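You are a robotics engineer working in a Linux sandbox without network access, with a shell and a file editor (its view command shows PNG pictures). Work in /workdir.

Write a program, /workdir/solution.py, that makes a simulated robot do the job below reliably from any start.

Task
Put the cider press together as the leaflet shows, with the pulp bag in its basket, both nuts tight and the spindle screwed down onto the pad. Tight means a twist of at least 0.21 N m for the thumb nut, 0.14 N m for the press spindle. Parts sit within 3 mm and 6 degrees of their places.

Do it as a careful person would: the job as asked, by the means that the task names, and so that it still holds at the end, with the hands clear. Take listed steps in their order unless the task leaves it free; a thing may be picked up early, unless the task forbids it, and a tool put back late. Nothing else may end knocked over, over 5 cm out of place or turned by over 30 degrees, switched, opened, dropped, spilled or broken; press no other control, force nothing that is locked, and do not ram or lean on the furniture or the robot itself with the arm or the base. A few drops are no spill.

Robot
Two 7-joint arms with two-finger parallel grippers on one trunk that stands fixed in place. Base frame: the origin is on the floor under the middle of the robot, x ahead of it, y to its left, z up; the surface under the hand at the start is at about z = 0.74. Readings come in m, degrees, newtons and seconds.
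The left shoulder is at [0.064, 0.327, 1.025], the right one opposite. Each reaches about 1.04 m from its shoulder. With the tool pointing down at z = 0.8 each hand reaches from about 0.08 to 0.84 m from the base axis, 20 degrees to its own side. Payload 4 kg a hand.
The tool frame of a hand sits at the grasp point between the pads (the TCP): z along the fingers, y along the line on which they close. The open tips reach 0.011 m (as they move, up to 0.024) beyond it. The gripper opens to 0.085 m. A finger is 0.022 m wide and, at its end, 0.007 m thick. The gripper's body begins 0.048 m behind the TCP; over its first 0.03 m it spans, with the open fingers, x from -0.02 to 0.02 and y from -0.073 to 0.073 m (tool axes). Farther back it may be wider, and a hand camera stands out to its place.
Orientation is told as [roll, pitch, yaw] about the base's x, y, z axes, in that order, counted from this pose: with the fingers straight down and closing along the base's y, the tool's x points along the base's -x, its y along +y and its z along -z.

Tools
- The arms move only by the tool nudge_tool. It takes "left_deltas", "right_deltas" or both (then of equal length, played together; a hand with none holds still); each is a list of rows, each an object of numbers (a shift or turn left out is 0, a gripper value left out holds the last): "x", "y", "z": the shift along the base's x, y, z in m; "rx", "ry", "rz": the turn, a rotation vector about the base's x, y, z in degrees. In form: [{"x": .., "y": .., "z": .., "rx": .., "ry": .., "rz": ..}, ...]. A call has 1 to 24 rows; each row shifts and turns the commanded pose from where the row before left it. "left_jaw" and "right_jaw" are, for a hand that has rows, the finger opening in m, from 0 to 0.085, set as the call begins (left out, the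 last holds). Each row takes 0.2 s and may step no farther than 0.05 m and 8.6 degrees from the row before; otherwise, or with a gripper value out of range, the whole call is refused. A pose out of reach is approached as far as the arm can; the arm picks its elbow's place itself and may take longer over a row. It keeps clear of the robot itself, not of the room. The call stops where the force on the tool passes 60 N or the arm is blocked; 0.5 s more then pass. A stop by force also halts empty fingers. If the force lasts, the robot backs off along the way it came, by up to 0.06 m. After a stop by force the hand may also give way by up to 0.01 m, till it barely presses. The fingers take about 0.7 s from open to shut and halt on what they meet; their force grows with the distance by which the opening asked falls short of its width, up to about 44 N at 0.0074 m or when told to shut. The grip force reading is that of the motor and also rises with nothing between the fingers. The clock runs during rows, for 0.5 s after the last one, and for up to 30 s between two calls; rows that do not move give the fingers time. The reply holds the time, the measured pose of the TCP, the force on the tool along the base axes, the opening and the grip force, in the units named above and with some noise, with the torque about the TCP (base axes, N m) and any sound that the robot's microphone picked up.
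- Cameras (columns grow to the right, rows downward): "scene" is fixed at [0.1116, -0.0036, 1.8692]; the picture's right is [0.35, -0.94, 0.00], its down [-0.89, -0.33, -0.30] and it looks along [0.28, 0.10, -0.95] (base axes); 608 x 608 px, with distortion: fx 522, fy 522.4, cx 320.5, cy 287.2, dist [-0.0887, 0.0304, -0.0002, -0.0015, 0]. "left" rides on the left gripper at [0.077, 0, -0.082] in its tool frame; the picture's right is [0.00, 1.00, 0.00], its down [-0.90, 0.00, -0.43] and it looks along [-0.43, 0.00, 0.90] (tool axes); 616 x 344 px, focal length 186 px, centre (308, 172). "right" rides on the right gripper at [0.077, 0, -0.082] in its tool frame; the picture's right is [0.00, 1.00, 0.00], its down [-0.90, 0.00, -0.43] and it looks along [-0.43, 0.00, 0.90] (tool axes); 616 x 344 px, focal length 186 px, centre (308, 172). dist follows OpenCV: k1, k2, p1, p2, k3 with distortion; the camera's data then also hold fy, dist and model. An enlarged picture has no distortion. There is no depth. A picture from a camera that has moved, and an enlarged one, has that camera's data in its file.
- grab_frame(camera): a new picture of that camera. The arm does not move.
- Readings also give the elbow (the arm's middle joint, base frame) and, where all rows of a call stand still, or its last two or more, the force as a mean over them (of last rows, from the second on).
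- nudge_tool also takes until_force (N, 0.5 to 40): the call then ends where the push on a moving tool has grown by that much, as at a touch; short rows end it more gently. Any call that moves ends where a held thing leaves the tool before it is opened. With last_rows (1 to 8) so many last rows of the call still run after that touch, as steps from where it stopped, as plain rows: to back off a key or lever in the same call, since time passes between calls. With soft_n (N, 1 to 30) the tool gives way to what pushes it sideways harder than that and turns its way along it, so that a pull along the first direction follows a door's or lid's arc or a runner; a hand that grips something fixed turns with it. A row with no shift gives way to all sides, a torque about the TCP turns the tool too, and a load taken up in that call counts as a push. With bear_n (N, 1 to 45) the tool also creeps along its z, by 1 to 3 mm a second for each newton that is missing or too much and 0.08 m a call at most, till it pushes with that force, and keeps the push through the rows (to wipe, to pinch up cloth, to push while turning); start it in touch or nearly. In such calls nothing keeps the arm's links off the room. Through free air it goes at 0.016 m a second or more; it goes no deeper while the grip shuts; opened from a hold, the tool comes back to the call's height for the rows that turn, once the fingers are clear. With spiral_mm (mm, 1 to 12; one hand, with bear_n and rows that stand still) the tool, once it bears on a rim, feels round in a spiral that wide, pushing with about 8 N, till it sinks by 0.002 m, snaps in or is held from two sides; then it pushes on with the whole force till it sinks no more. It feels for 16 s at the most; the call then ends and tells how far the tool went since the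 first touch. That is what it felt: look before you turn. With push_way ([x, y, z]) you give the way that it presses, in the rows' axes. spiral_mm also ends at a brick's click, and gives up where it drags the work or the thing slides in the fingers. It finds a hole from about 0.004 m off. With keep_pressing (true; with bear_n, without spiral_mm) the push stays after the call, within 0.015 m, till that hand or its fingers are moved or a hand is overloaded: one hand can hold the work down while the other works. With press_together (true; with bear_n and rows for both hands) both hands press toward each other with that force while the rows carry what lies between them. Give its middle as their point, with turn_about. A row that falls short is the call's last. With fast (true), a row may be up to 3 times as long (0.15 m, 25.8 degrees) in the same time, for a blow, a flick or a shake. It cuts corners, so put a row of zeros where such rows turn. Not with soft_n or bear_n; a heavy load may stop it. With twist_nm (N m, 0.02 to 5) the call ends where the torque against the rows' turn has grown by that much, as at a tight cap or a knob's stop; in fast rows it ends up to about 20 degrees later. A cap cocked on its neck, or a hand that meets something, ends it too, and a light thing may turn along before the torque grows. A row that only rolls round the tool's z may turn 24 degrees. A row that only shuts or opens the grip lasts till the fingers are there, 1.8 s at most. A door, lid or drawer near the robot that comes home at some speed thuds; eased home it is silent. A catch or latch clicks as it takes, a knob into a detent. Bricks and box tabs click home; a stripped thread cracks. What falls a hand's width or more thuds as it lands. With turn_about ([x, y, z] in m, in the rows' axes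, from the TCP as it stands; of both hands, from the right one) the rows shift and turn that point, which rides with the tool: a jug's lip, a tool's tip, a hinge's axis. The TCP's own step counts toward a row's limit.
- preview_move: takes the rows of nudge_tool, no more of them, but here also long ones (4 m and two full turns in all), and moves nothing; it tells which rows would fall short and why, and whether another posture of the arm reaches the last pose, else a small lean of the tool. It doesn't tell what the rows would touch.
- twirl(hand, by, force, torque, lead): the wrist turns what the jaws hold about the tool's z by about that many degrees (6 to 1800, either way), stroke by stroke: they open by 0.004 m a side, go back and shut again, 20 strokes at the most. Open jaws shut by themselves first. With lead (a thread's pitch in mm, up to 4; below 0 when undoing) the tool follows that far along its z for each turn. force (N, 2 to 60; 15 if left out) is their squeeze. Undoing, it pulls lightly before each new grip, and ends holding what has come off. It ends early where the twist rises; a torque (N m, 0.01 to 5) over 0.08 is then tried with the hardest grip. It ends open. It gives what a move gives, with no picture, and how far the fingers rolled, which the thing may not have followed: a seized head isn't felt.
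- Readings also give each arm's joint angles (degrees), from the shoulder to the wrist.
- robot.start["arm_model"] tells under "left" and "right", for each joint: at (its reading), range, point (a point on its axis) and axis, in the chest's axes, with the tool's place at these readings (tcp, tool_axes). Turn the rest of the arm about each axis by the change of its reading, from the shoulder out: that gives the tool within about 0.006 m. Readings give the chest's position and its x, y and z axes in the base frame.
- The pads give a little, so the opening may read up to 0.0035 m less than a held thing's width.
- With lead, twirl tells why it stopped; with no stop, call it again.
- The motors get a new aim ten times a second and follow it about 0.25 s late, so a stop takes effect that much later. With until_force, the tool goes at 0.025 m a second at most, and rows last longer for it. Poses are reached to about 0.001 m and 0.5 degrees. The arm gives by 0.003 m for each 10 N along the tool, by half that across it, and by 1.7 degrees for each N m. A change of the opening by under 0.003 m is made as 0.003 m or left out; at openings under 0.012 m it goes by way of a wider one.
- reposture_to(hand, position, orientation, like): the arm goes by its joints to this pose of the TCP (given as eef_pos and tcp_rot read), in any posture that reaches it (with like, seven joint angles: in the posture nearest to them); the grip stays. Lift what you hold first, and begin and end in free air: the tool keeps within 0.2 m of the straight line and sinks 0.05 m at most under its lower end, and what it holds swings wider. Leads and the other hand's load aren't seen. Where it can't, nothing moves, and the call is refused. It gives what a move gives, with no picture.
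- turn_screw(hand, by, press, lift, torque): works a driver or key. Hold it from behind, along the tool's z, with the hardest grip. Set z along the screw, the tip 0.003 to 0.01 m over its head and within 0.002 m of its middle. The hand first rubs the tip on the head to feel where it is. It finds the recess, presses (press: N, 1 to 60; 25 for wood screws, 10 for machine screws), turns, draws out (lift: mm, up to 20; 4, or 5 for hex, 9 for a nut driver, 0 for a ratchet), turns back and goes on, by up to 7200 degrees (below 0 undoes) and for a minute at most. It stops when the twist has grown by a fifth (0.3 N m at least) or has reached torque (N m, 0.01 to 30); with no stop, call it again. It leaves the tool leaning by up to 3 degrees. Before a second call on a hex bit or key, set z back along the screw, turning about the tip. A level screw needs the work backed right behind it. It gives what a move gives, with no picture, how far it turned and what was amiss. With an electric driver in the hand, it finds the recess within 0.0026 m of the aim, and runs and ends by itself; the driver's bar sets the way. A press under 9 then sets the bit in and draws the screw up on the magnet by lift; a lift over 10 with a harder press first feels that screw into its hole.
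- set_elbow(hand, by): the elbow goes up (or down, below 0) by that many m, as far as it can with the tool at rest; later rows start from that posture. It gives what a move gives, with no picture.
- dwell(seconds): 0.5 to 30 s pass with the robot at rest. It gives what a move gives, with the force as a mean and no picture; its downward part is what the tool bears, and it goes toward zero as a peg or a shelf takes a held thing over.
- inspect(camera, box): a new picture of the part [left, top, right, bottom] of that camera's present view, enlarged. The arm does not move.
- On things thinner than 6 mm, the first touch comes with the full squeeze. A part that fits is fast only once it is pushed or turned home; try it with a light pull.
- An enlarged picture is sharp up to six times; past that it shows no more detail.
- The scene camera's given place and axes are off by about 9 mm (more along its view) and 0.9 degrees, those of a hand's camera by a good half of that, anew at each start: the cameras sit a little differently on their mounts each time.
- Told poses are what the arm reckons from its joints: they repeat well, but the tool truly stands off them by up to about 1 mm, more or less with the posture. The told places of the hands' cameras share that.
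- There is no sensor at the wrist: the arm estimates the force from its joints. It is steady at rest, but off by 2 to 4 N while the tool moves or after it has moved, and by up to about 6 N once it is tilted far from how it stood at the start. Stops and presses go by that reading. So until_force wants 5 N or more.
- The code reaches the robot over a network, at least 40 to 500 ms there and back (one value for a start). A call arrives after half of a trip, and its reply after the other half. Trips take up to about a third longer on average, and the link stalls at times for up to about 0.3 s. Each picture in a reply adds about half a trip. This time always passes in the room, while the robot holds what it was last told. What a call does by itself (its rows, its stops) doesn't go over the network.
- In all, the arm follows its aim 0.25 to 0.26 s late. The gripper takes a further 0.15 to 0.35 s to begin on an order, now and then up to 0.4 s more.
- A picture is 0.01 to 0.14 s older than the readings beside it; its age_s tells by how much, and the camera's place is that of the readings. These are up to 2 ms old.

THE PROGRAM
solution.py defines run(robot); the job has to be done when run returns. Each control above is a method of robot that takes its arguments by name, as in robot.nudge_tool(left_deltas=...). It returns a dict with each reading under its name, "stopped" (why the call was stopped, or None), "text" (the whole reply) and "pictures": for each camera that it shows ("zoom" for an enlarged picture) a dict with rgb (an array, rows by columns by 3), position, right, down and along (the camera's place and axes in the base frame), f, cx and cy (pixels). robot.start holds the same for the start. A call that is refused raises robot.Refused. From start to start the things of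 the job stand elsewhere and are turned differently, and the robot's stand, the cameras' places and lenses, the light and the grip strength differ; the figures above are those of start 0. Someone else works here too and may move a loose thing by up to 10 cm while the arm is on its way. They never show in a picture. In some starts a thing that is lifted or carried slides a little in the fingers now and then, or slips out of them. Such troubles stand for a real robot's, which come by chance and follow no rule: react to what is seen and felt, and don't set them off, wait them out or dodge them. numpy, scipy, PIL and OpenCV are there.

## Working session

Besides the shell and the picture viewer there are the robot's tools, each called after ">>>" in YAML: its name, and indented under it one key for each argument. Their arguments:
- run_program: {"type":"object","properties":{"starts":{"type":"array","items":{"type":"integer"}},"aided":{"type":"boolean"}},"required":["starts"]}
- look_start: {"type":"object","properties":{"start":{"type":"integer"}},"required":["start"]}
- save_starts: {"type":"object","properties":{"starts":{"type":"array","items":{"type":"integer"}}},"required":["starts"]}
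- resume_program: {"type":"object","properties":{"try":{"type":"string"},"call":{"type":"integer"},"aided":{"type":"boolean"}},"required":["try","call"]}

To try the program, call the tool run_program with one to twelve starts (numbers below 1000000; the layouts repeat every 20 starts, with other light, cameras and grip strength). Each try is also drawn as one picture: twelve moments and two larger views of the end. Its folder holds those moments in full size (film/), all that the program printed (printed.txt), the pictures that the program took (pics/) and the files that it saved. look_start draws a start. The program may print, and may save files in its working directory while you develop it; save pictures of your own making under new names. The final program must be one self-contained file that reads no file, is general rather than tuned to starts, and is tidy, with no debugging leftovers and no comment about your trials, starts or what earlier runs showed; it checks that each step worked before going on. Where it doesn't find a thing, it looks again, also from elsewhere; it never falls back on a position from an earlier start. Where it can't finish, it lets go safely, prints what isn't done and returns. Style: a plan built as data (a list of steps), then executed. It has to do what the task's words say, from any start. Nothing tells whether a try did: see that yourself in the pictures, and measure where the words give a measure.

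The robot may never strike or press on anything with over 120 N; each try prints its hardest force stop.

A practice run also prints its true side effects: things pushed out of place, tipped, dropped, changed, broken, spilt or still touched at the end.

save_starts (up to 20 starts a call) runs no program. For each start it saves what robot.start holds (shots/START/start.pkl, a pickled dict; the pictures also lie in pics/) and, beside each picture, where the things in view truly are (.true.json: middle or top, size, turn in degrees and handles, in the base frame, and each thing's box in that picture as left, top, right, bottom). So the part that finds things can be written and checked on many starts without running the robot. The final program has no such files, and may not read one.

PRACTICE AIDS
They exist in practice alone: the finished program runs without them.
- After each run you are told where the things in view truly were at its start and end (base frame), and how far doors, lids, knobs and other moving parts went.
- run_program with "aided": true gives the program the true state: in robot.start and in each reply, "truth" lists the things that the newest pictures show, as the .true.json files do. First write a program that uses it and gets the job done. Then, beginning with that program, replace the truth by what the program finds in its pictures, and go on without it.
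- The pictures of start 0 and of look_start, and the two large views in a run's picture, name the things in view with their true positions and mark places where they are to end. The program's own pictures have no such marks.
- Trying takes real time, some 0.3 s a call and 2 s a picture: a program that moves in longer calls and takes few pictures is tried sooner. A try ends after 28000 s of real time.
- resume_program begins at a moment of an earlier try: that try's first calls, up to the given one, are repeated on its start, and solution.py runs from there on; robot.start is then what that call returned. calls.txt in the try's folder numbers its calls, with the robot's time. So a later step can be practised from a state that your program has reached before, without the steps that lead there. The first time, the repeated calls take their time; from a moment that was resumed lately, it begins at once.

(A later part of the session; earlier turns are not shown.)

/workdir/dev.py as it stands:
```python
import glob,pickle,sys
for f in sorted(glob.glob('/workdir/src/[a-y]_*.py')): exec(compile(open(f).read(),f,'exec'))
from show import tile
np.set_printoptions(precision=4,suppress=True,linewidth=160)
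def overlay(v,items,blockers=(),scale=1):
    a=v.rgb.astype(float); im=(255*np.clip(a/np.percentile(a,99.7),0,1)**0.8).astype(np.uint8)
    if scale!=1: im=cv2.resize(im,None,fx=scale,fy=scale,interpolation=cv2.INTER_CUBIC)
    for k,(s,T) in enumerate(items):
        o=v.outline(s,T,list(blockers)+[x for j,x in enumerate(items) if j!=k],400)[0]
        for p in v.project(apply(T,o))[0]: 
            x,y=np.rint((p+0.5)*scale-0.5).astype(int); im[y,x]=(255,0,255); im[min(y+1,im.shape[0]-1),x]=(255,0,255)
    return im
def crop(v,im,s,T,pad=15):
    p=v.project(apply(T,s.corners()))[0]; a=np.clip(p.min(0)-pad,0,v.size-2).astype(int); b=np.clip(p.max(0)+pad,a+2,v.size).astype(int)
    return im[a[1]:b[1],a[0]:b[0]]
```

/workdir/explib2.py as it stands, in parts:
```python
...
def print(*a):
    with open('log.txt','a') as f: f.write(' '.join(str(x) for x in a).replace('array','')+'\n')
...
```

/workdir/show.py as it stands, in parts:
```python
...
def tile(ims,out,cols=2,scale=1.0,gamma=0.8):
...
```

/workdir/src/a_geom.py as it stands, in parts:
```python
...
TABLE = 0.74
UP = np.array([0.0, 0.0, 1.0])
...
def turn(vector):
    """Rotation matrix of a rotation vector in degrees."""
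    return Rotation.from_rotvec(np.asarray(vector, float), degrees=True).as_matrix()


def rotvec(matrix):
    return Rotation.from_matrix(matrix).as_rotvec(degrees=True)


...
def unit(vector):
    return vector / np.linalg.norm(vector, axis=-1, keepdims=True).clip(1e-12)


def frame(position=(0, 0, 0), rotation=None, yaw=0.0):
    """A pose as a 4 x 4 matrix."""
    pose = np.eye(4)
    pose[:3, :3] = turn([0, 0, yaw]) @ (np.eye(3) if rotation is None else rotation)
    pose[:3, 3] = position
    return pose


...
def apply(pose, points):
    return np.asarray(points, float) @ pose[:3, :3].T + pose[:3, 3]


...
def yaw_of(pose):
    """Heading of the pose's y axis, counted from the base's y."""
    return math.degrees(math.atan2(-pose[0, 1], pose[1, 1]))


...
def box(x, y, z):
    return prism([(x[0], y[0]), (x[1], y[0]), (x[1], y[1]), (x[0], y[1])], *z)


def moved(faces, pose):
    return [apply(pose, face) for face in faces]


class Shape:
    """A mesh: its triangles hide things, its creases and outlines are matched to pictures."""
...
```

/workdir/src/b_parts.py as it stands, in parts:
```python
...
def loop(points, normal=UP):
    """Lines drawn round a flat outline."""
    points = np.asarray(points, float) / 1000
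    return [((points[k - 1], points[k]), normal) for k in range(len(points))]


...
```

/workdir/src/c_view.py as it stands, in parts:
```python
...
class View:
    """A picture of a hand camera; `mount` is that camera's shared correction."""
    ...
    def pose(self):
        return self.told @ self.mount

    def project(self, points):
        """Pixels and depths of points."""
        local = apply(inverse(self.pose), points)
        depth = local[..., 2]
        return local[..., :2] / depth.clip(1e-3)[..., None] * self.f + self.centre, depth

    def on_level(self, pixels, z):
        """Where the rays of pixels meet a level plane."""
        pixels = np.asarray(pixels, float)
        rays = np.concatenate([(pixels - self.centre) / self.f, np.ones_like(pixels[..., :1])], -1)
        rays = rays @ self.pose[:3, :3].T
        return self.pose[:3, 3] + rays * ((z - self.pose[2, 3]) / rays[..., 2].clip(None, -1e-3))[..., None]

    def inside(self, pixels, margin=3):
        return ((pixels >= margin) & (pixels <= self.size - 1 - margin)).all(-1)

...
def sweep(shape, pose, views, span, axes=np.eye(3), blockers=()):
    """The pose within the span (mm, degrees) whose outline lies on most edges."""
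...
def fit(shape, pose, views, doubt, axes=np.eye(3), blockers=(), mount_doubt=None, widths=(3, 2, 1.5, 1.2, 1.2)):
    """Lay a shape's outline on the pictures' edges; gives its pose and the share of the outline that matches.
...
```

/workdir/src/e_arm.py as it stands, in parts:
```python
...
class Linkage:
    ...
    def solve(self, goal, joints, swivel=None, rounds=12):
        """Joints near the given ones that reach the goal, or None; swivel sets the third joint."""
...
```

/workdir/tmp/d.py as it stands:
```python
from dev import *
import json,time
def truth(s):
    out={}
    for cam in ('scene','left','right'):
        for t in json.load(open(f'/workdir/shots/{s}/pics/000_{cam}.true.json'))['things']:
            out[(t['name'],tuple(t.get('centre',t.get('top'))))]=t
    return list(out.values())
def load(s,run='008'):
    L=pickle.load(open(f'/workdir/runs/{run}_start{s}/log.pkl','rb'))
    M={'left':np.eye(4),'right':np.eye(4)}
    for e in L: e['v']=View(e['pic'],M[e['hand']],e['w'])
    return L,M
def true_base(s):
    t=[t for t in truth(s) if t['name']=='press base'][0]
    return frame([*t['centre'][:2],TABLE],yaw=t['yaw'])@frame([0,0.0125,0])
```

View /workdir/tmp/o.png

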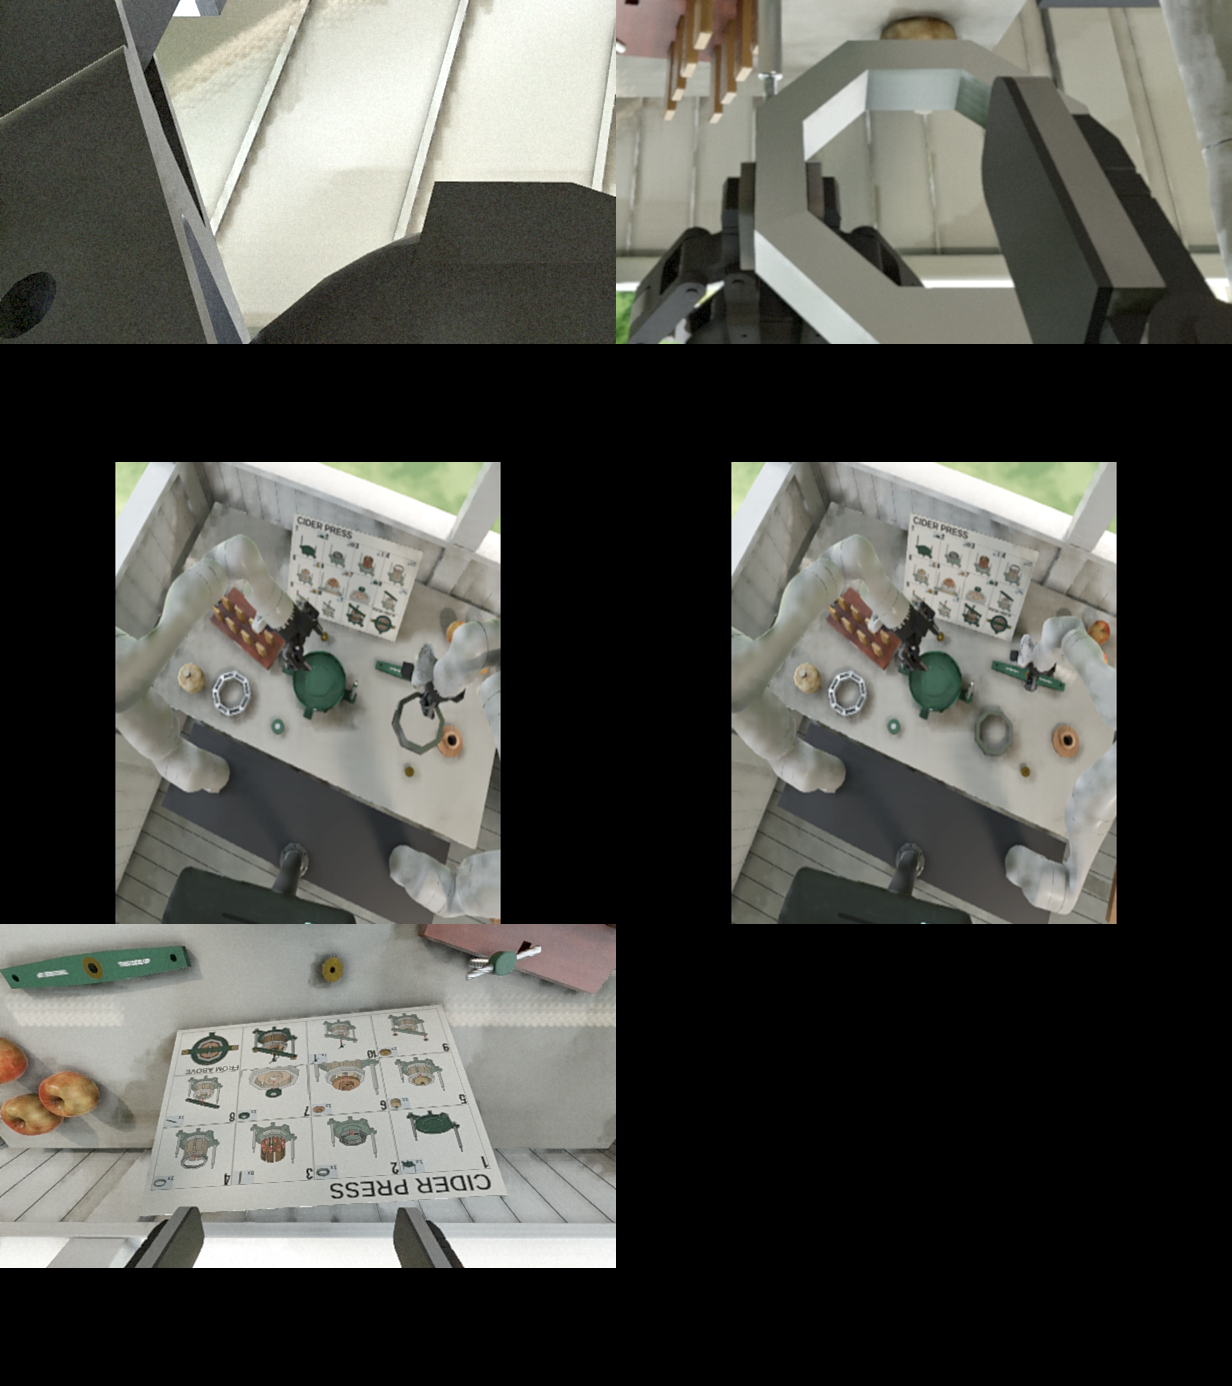

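```bash
cd /workdir && cat > tmp/l1.py <<'E'
from d import *
cal=pickle.load(open('tmp/cal.pkl','rb'))
sift=cv2.SIFT_create(contrastThreshold=0.02)
ims=[]
for s in (1,2,4,6,7,9):
    L,M=load(s)
    for h in M: M[h][:]=cal[s][h]
    V=[e['v'] for e in L if e['tag']=='survey']
    st=pickle.load(open(f'shots/{s}/start.pkl','rb'))
    V+=[View(st['pictures'][h],M[h],0.085) for h in M]
    F=[sift.detectAndCompute(cv2.cvtColor(cv2.resize(v.rgb,None,fx=2,fy=2),cv2.COLOR_RGB2GRAY),None) for v in V]
    P=[]
    for i in range(len(V)):
        for j in range(i):
            for a,b in cv2.BFMatcher().knnMatch(F[i][1],F[j][1],k=2):
                if a.distance<0.8*b.distance:
                    o=[(V[i],(np.array(F[i][0][a.queryIdx].pt)+.5)/2-.5),(V[j],(np.array(F[j][0][a.trainIdx].pt)+.5)/2-.5)]
                    A=np.zeros((3,3));bb=np.zeros(3)
                    for v,px in o:
                        d=unit(v.pose[:3,:3]@np.r_[(px-v.centre)/v.f,1]); Q=np.eye(3)-np.outer(d,d); A+=Q;bb+=Q@v.pose[:3,3]
                    if np.linalg.eigvalsh(A)[0]<0.02: continue
                    X=np.linalg.solve(A,bb)
                    if max(np.linalg.norm(v.project(X)[0]-px) for v,px in o)<1.5: P.append(X)
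    P=np.array(P); Q=P[(P[:,0]>0.58)&(P[:,2]>0.76)&(abs(P[:,1])<0.35)&(P[:,0]<1.2)]
    rng=np.random.default_rng(0);best=[]
    for _ in range(2000):
        a,b,c=Q[rng.choice(len(Q),3,False)]; n=unit(np.cross(b-a,c-a)); i=np.where(abs((Q-a)@n)<0.002)[0]
        if len(i)>len(best): best=i
    Q=Q[best]; c=Q.mean(0); n=np.linalg.svd(Q-c)[2][2]; n*=np.sign(n[2])
    u=unit(np.cross(UP,n)); w=np.cross(n,u); o=c-w*(c[2]-TABLE)/w[2]
    print(s,len(Q),'slope',np.degrees(np.arccos(n[2])).round(1),'heading',np.degrees(np.arctan2(-n[1],-n[0])).round(1),o)
    a,b=np.meshgrid(np.arange(-.35,.35,.001),np.arange(.45,-.03,-.001)); G=o+a[...,None]*u+b[...,None]*w
    acc=np.zeros(a.shape+(3,),np.uint8)
    for v in V[::-1]:
        px,d=v.project(G); ok=v.inside(px)&(d>0); r=cv2.remap(v.rgb,px.astype(np.float32),None,cv2.INTER_LINEAR); acc[ok]=r[ok]
    ims.append(acc)
tile(ims,'tmp/o.png',2,1,0.9)
E
./py tmp/l1.py
```

```text
1 220 slope 69.8 heading 3.1 [0.6678 0.1485 0.74  ]
2 174 slope 54.2 heading 3.6 [0.7238 0.1234 0.74  ]
4 226 slope 87.2 heading -173.3 [ 0.7365 -0.1151  0.74  ]
6 114 slope 5.0 heading -37.1 [0.1985 0.3247 0.74  ]
7 328 slope 63.0 heading -0.0 [0.6648 0.0382 0.74  ]
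9 413 slope 65.3 heading 10.2 [0.6626 0.0078 0.74  ]
```

View /workdir/tmp/o.png

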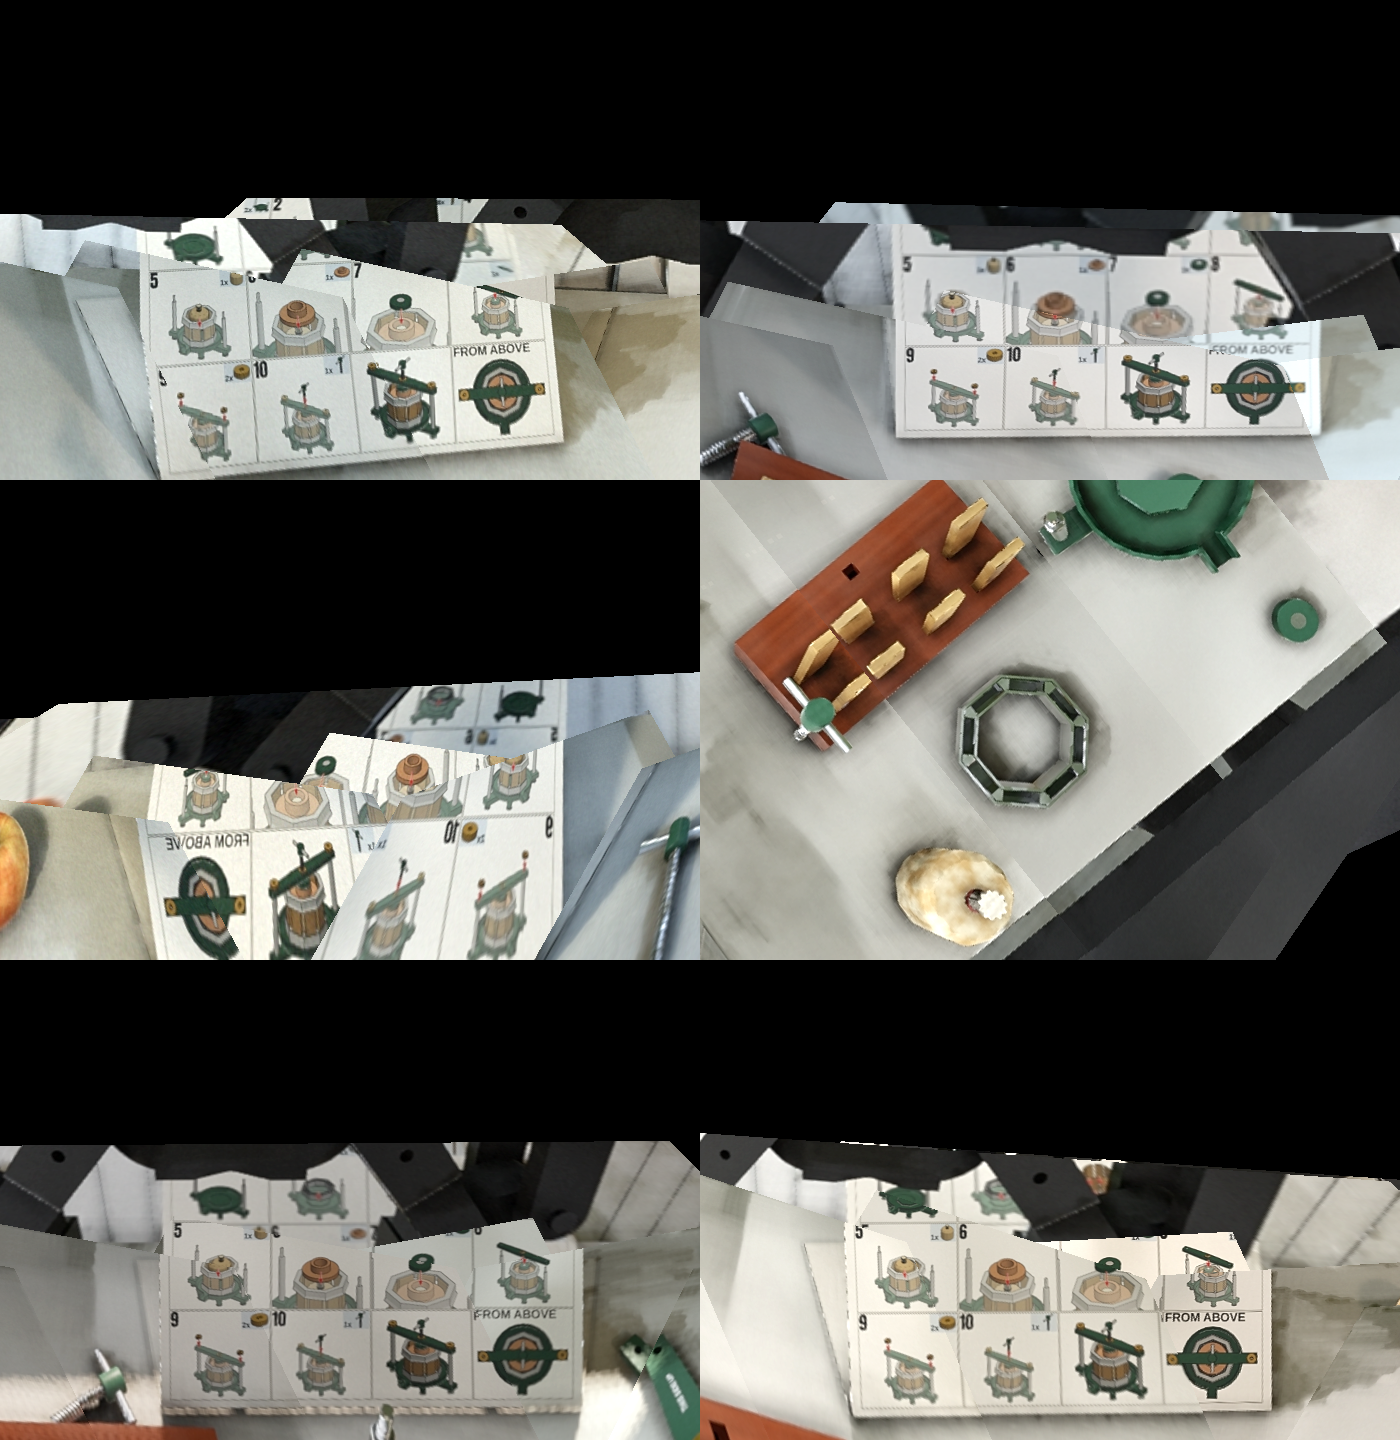

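```bash
cd /workdir && cat tmp/h5.py | head -30; cat > tmp/l2.py <<'E'
from d import *
from scipy.optimize import minimize
cal=pickle.load(open('tmp/cal.pkl','rb'))
def leaf(slope=60,half=210,col=100,low=8,row=88,lift=0,top=315):
    tilt=frame([0,0,lift/1000],turn([0,-slope,0]))
    lines=[loop([(low,y*col,0),(low+3*row,y*col,0)])[0] for y in range(-2,3)]+[loop([(low+k*row,-2*col,0),(low+k*row,2*col,0)])[0] for k in range(4)]
    return Shape(moved(box((0,top),(-half,half),(-1,0)),tilt),lines=[(apply(tilt,l),tilt[:3,2]) for l,_ in lines])
ims=[]
for s,T in ((7,frame([0.6648,0.0382-0.021,TABLE],yaw=0)),(9,frame([0.6626,0.0078-0.008,TABLE],yaw=10.2)),(2,frame([0.735,0.065,TABLE],yaw=3.6))):
    L,M=load(s)
    for h in M: M[h][:]=cal[s][h]
    V=[e['v'] for e in L if e['tag']=='survey']
    S=leaf()
    P=sweep(S,T,V,(15,20,0,0,5,2)); P,sh=fit(S,P,V,(5,5,5,0,3,1),P[:3,:3],widths=(4,3,3,2,2,2,1.5,1.5,1.5))
    print(s,P[:3,3],rotvec(turn([0,0,-yaw_of(P)])@P[:3,:3]),yaw_of(P),sh)
    ims+=[overlay(v,[(S,P)]) for v in (V[2],V[5])]
tile(ims,'tmp/o.png',2,1,0.9)
E
./py tmp/l2.py
```

```text
from h3 import *
import inspect,time
def score(s,T,views):
    t=[Trace(v,o,T,np.eye(3),4).nearest(1.5)[1] for v in views for o in [v.outline(s,T,(),1500)] if len(o[0])]
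    return np.concatenate(t).mean()
def tune(fn,T,views,span,names=None,doubt=(3,3,0,0,0,2),steps=(-3,-2,-1,-0.5,0.5,1,2,3)):
    P={k:p.default for k,p in inspect.signature(fn).parameters.items()}
    s=fn(**P); t0=time.time(); T=sweep(s,T,views,span); t1=time.time(); T,q=fit(s,T,views,doubt); print(fn.__name__,T[:3,3],yaw_of(T),round(q,3),round(t1-t0,2),round(time.time()-t1,2))
    for it in range(2):
        for k in (P if names is None else names):
            sc={d:score(fn(**{**P,k:P[k]+d}),T,views) for d in (0,)+steps}; P[k]+=max(sc,key=sc.get)
        s=fn(**P); T,q=fit(s,T,views,doubt)
    print('  ',P,T[:3,3],yaw_of(T),round(q,3)); return s,T
if __name__=='__main__':
    sp=(4,4,0,0,0,3); out=[]
    s,T=tune(base_shape,frame([0.425,0.101,TABLE],yaw=-90),W('base','left')[::2]+W('post'),sp); out+=[overlay(v,[(s,T)]) for v in W('base','left')[7:8]+W('post')[:1]]
    s,T=tune(spindle_shape,frame([0.565,0.339,TABLE],yaw=-70),W('spindle')+W('rack')+W('hole'),(5,5,0,0,0,5)); out+=[overlay(v,[(s,T)]) for v in W('spindle')]
    s,T=tune(rack_shape,frame([0.4786,0.406,TABLE],yaw=-104),W('spindle')+W('rack')+W('hole'),sp); out+=[overlay(v,[(s,T)]) for v in W('rack')[1:]]
    s,T=tune(bag_shape,frame([0.273,0.518,TABLE]),W('bag'),sp); out+=[overlay(v,[(s,T)]) for v in W('bag')[1:]]
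    s,T=tune(hoop_shape,frame([0.364,-0.138,TABLE],yaw=-96),W('hoop'),sp); out+=[overlay(v,[(s,T)]) for v in W('hoop')[1:]]
    s,T=tune(stave_shape,frame([0.449,0.38,0.746],yaw=-104),W('stave'),sp,steps=(-0.6,-0.3,0.3,0.6,1)); out+=[overlay(v,[(s,T)]) for v in W('stave')[1:]]
    s,T=tune(pad_shape,frame([0.256,0.187,TABLE]),W('post')[:1]+W('padheld'),sp)
    s,T=tune(beam_shape,frame([0.571,-0.203,TABLE],yaw=-84),W('beam'),sp)
    tile(out,'tmp/a.png',3,gamma=1)
7 [0.6678 0.0168 0.7416] [-0.0028 -1.0045  0.    ] 0.09728388377540445 0.6382125480199309
9 [ 0.662  -0.0027  0.7413] [-0.152  -0.9024  0.0012] 10.493309421978326 0.6985066254152859
2 [0.7431 0.0676 0.7406] [0.1919 1.894  0.0032] 4.385580379933028 0.6513710377638805
```

View /workdir/tmp/o.png

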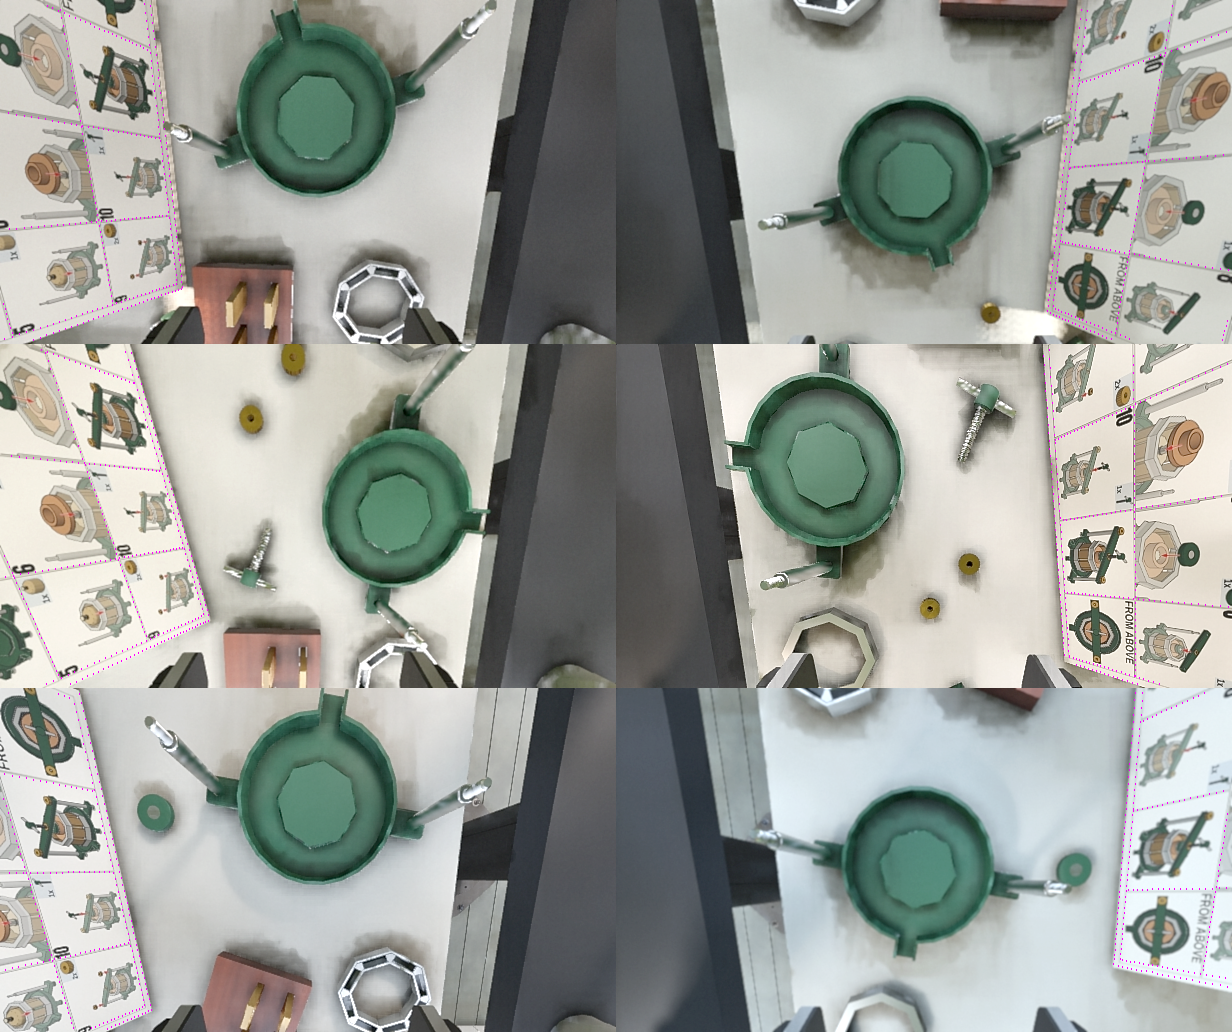

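```bash
cd /workdir && cat > tmp/l3.py <<'E'
from d import *
ims=[]
for s in (0,2,4,6,7,10,13,17):
    st=pickle.load(open(f'shots/{s}/start.pkl','rb'))
    v=View(st['pictures']['left'],np.eye(4),0.085)
    im=v.rgb.copy()
    for y in (0.6,0.7,0.8,0.9):
        for z,c in ((0.74,(255,0,0)),(0.0,(0,0,255))):
            P=np.c_[np.arange(-0.2,1.1,0.01)]*[1,0,0]+[0,y,z]; px,d=v.project(P)
            for p in px[v.inside(px)&(d>0)].astype(int): im[p[1]:p[1]+2,p[0]:p[0]+2]=c
    ims.append(im[:,:330])
    print(s,st['chest position'])
tile(ims,'tmp/o.png',4,1,0.9)
E
./py tmp/l3.py
```

```text
0 [0.0002, 0.0, 1.0249]
2 [0.0001, 0.0, 1.0248]
4 [-0.0, 0.0002, 1.025]
6 [0.0, -0.0, 1.0249]
7 [0.0001, -0.0001, 1.0248]
10 [-0.0002, -0.0, 1.0248]
13 [0.0002, 0.0001, 1.0248]
17 [0.0001, 0.0, 1.0249]
```

View /workdir/tmp/o.png

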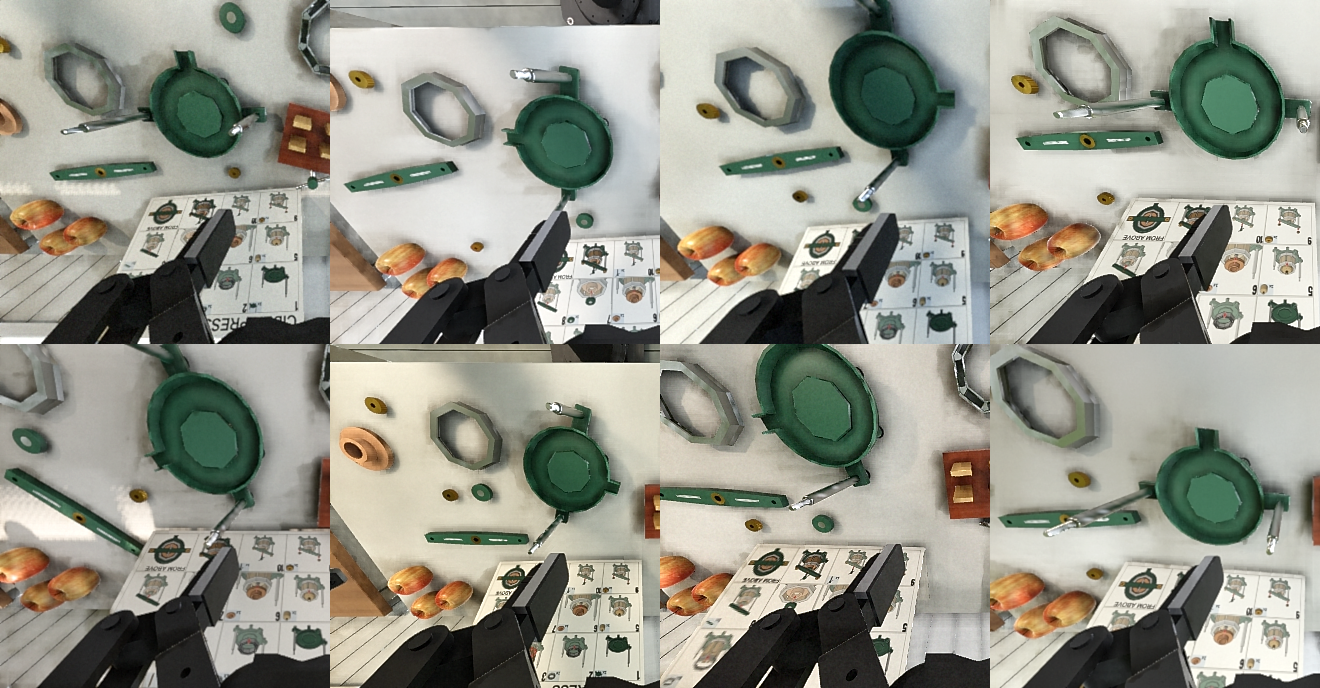

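```bash
cd /workdir && sed -i 's/im\[:,:330\]/im[:,316:]/; s/^    print(s.*//' tmp/l3.py && ./py tmp/l3.py
```

```text
(no output)
```

View /workdir/tmp/o.png

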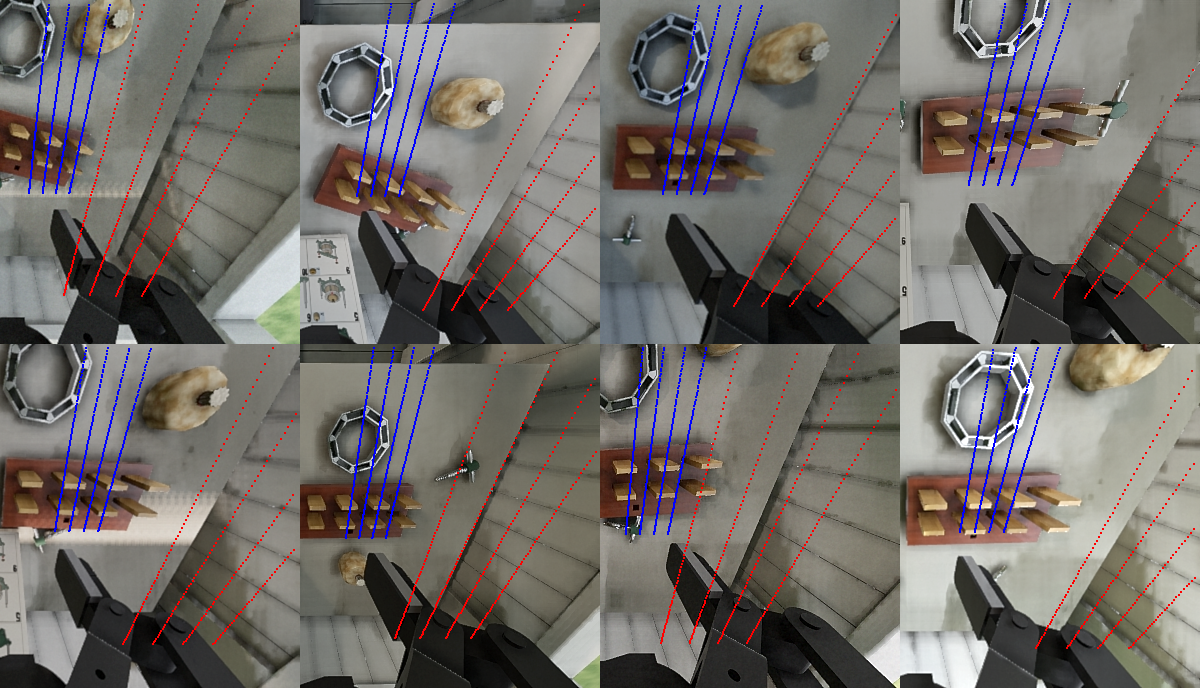

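```bash
cd /workdir && cat > tmp/l4.py <<'E'
from d import *
cal=pickle.load(open('tmp/cal.pkl','rb'))
ims=[]
for s in (4,6,2,10):
    L,M=load(s); M['left'][:]=cal[s]['left']
    st=pickle.load(open(f'shots/{s}/start.pkl','rb'))
    V=[View(st['pictures']['left'],M['left'],0.085),L[0]['v']]
    x,z=np.meshgrid(np.arange(0.25,0.75,0.002),np.arange(0.74,0.45,-0.002))
    best=(-1,)
    for y in np.arange(0.58,1.0,0.005):
      for k in np.arange(-0.15,0.151,0.015):
        G=np.stack([x,y+k*(x-0.5),z],-1); R=[];ok=True
        for v in V:
            px,d=v.project(G); t=v.on_level(px,TABLE)[...,1]>{4:.615,6:.61,2:.66,10:.72}[s]; ok=ok&v.inside(px)&t
            g=cv2.remap(np.log(v.rgb.mean(2).astype(np.float32)+9),px.astype(np.float32),None,1); R.append(cv2.GaussianBlur(g,(0,0),1.5)-cv2.GaussianBlur(g,(0,0),5))
        ok=cv2.erode(ok.astype(np.uint8),np.ones((15,15)))>0
        if ok.sum()>1500:
            c=np.corrcoef(R[0][ok],R[1][ok])[0,1]
            if c>best[0]: best=(c,y,k,ok.sum())
    print(s,best)
E
./py tmp/l4.py
```

```text
4 (np.float64(0.7447039298374608), np.float64(0.675), np.float64(-0.015000000000000124), np.int64(2691))
6 (np.float64(0.6622783799810036), np.float64(0.675), np.float64(0.014999999999999847), np.int64(1571))
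2 (np.float64(0.3813853987095047), np.float64(0.7250000000000001), np.float64(-0.12000000000000002), np.int64(2067))
10 (-1,)
```

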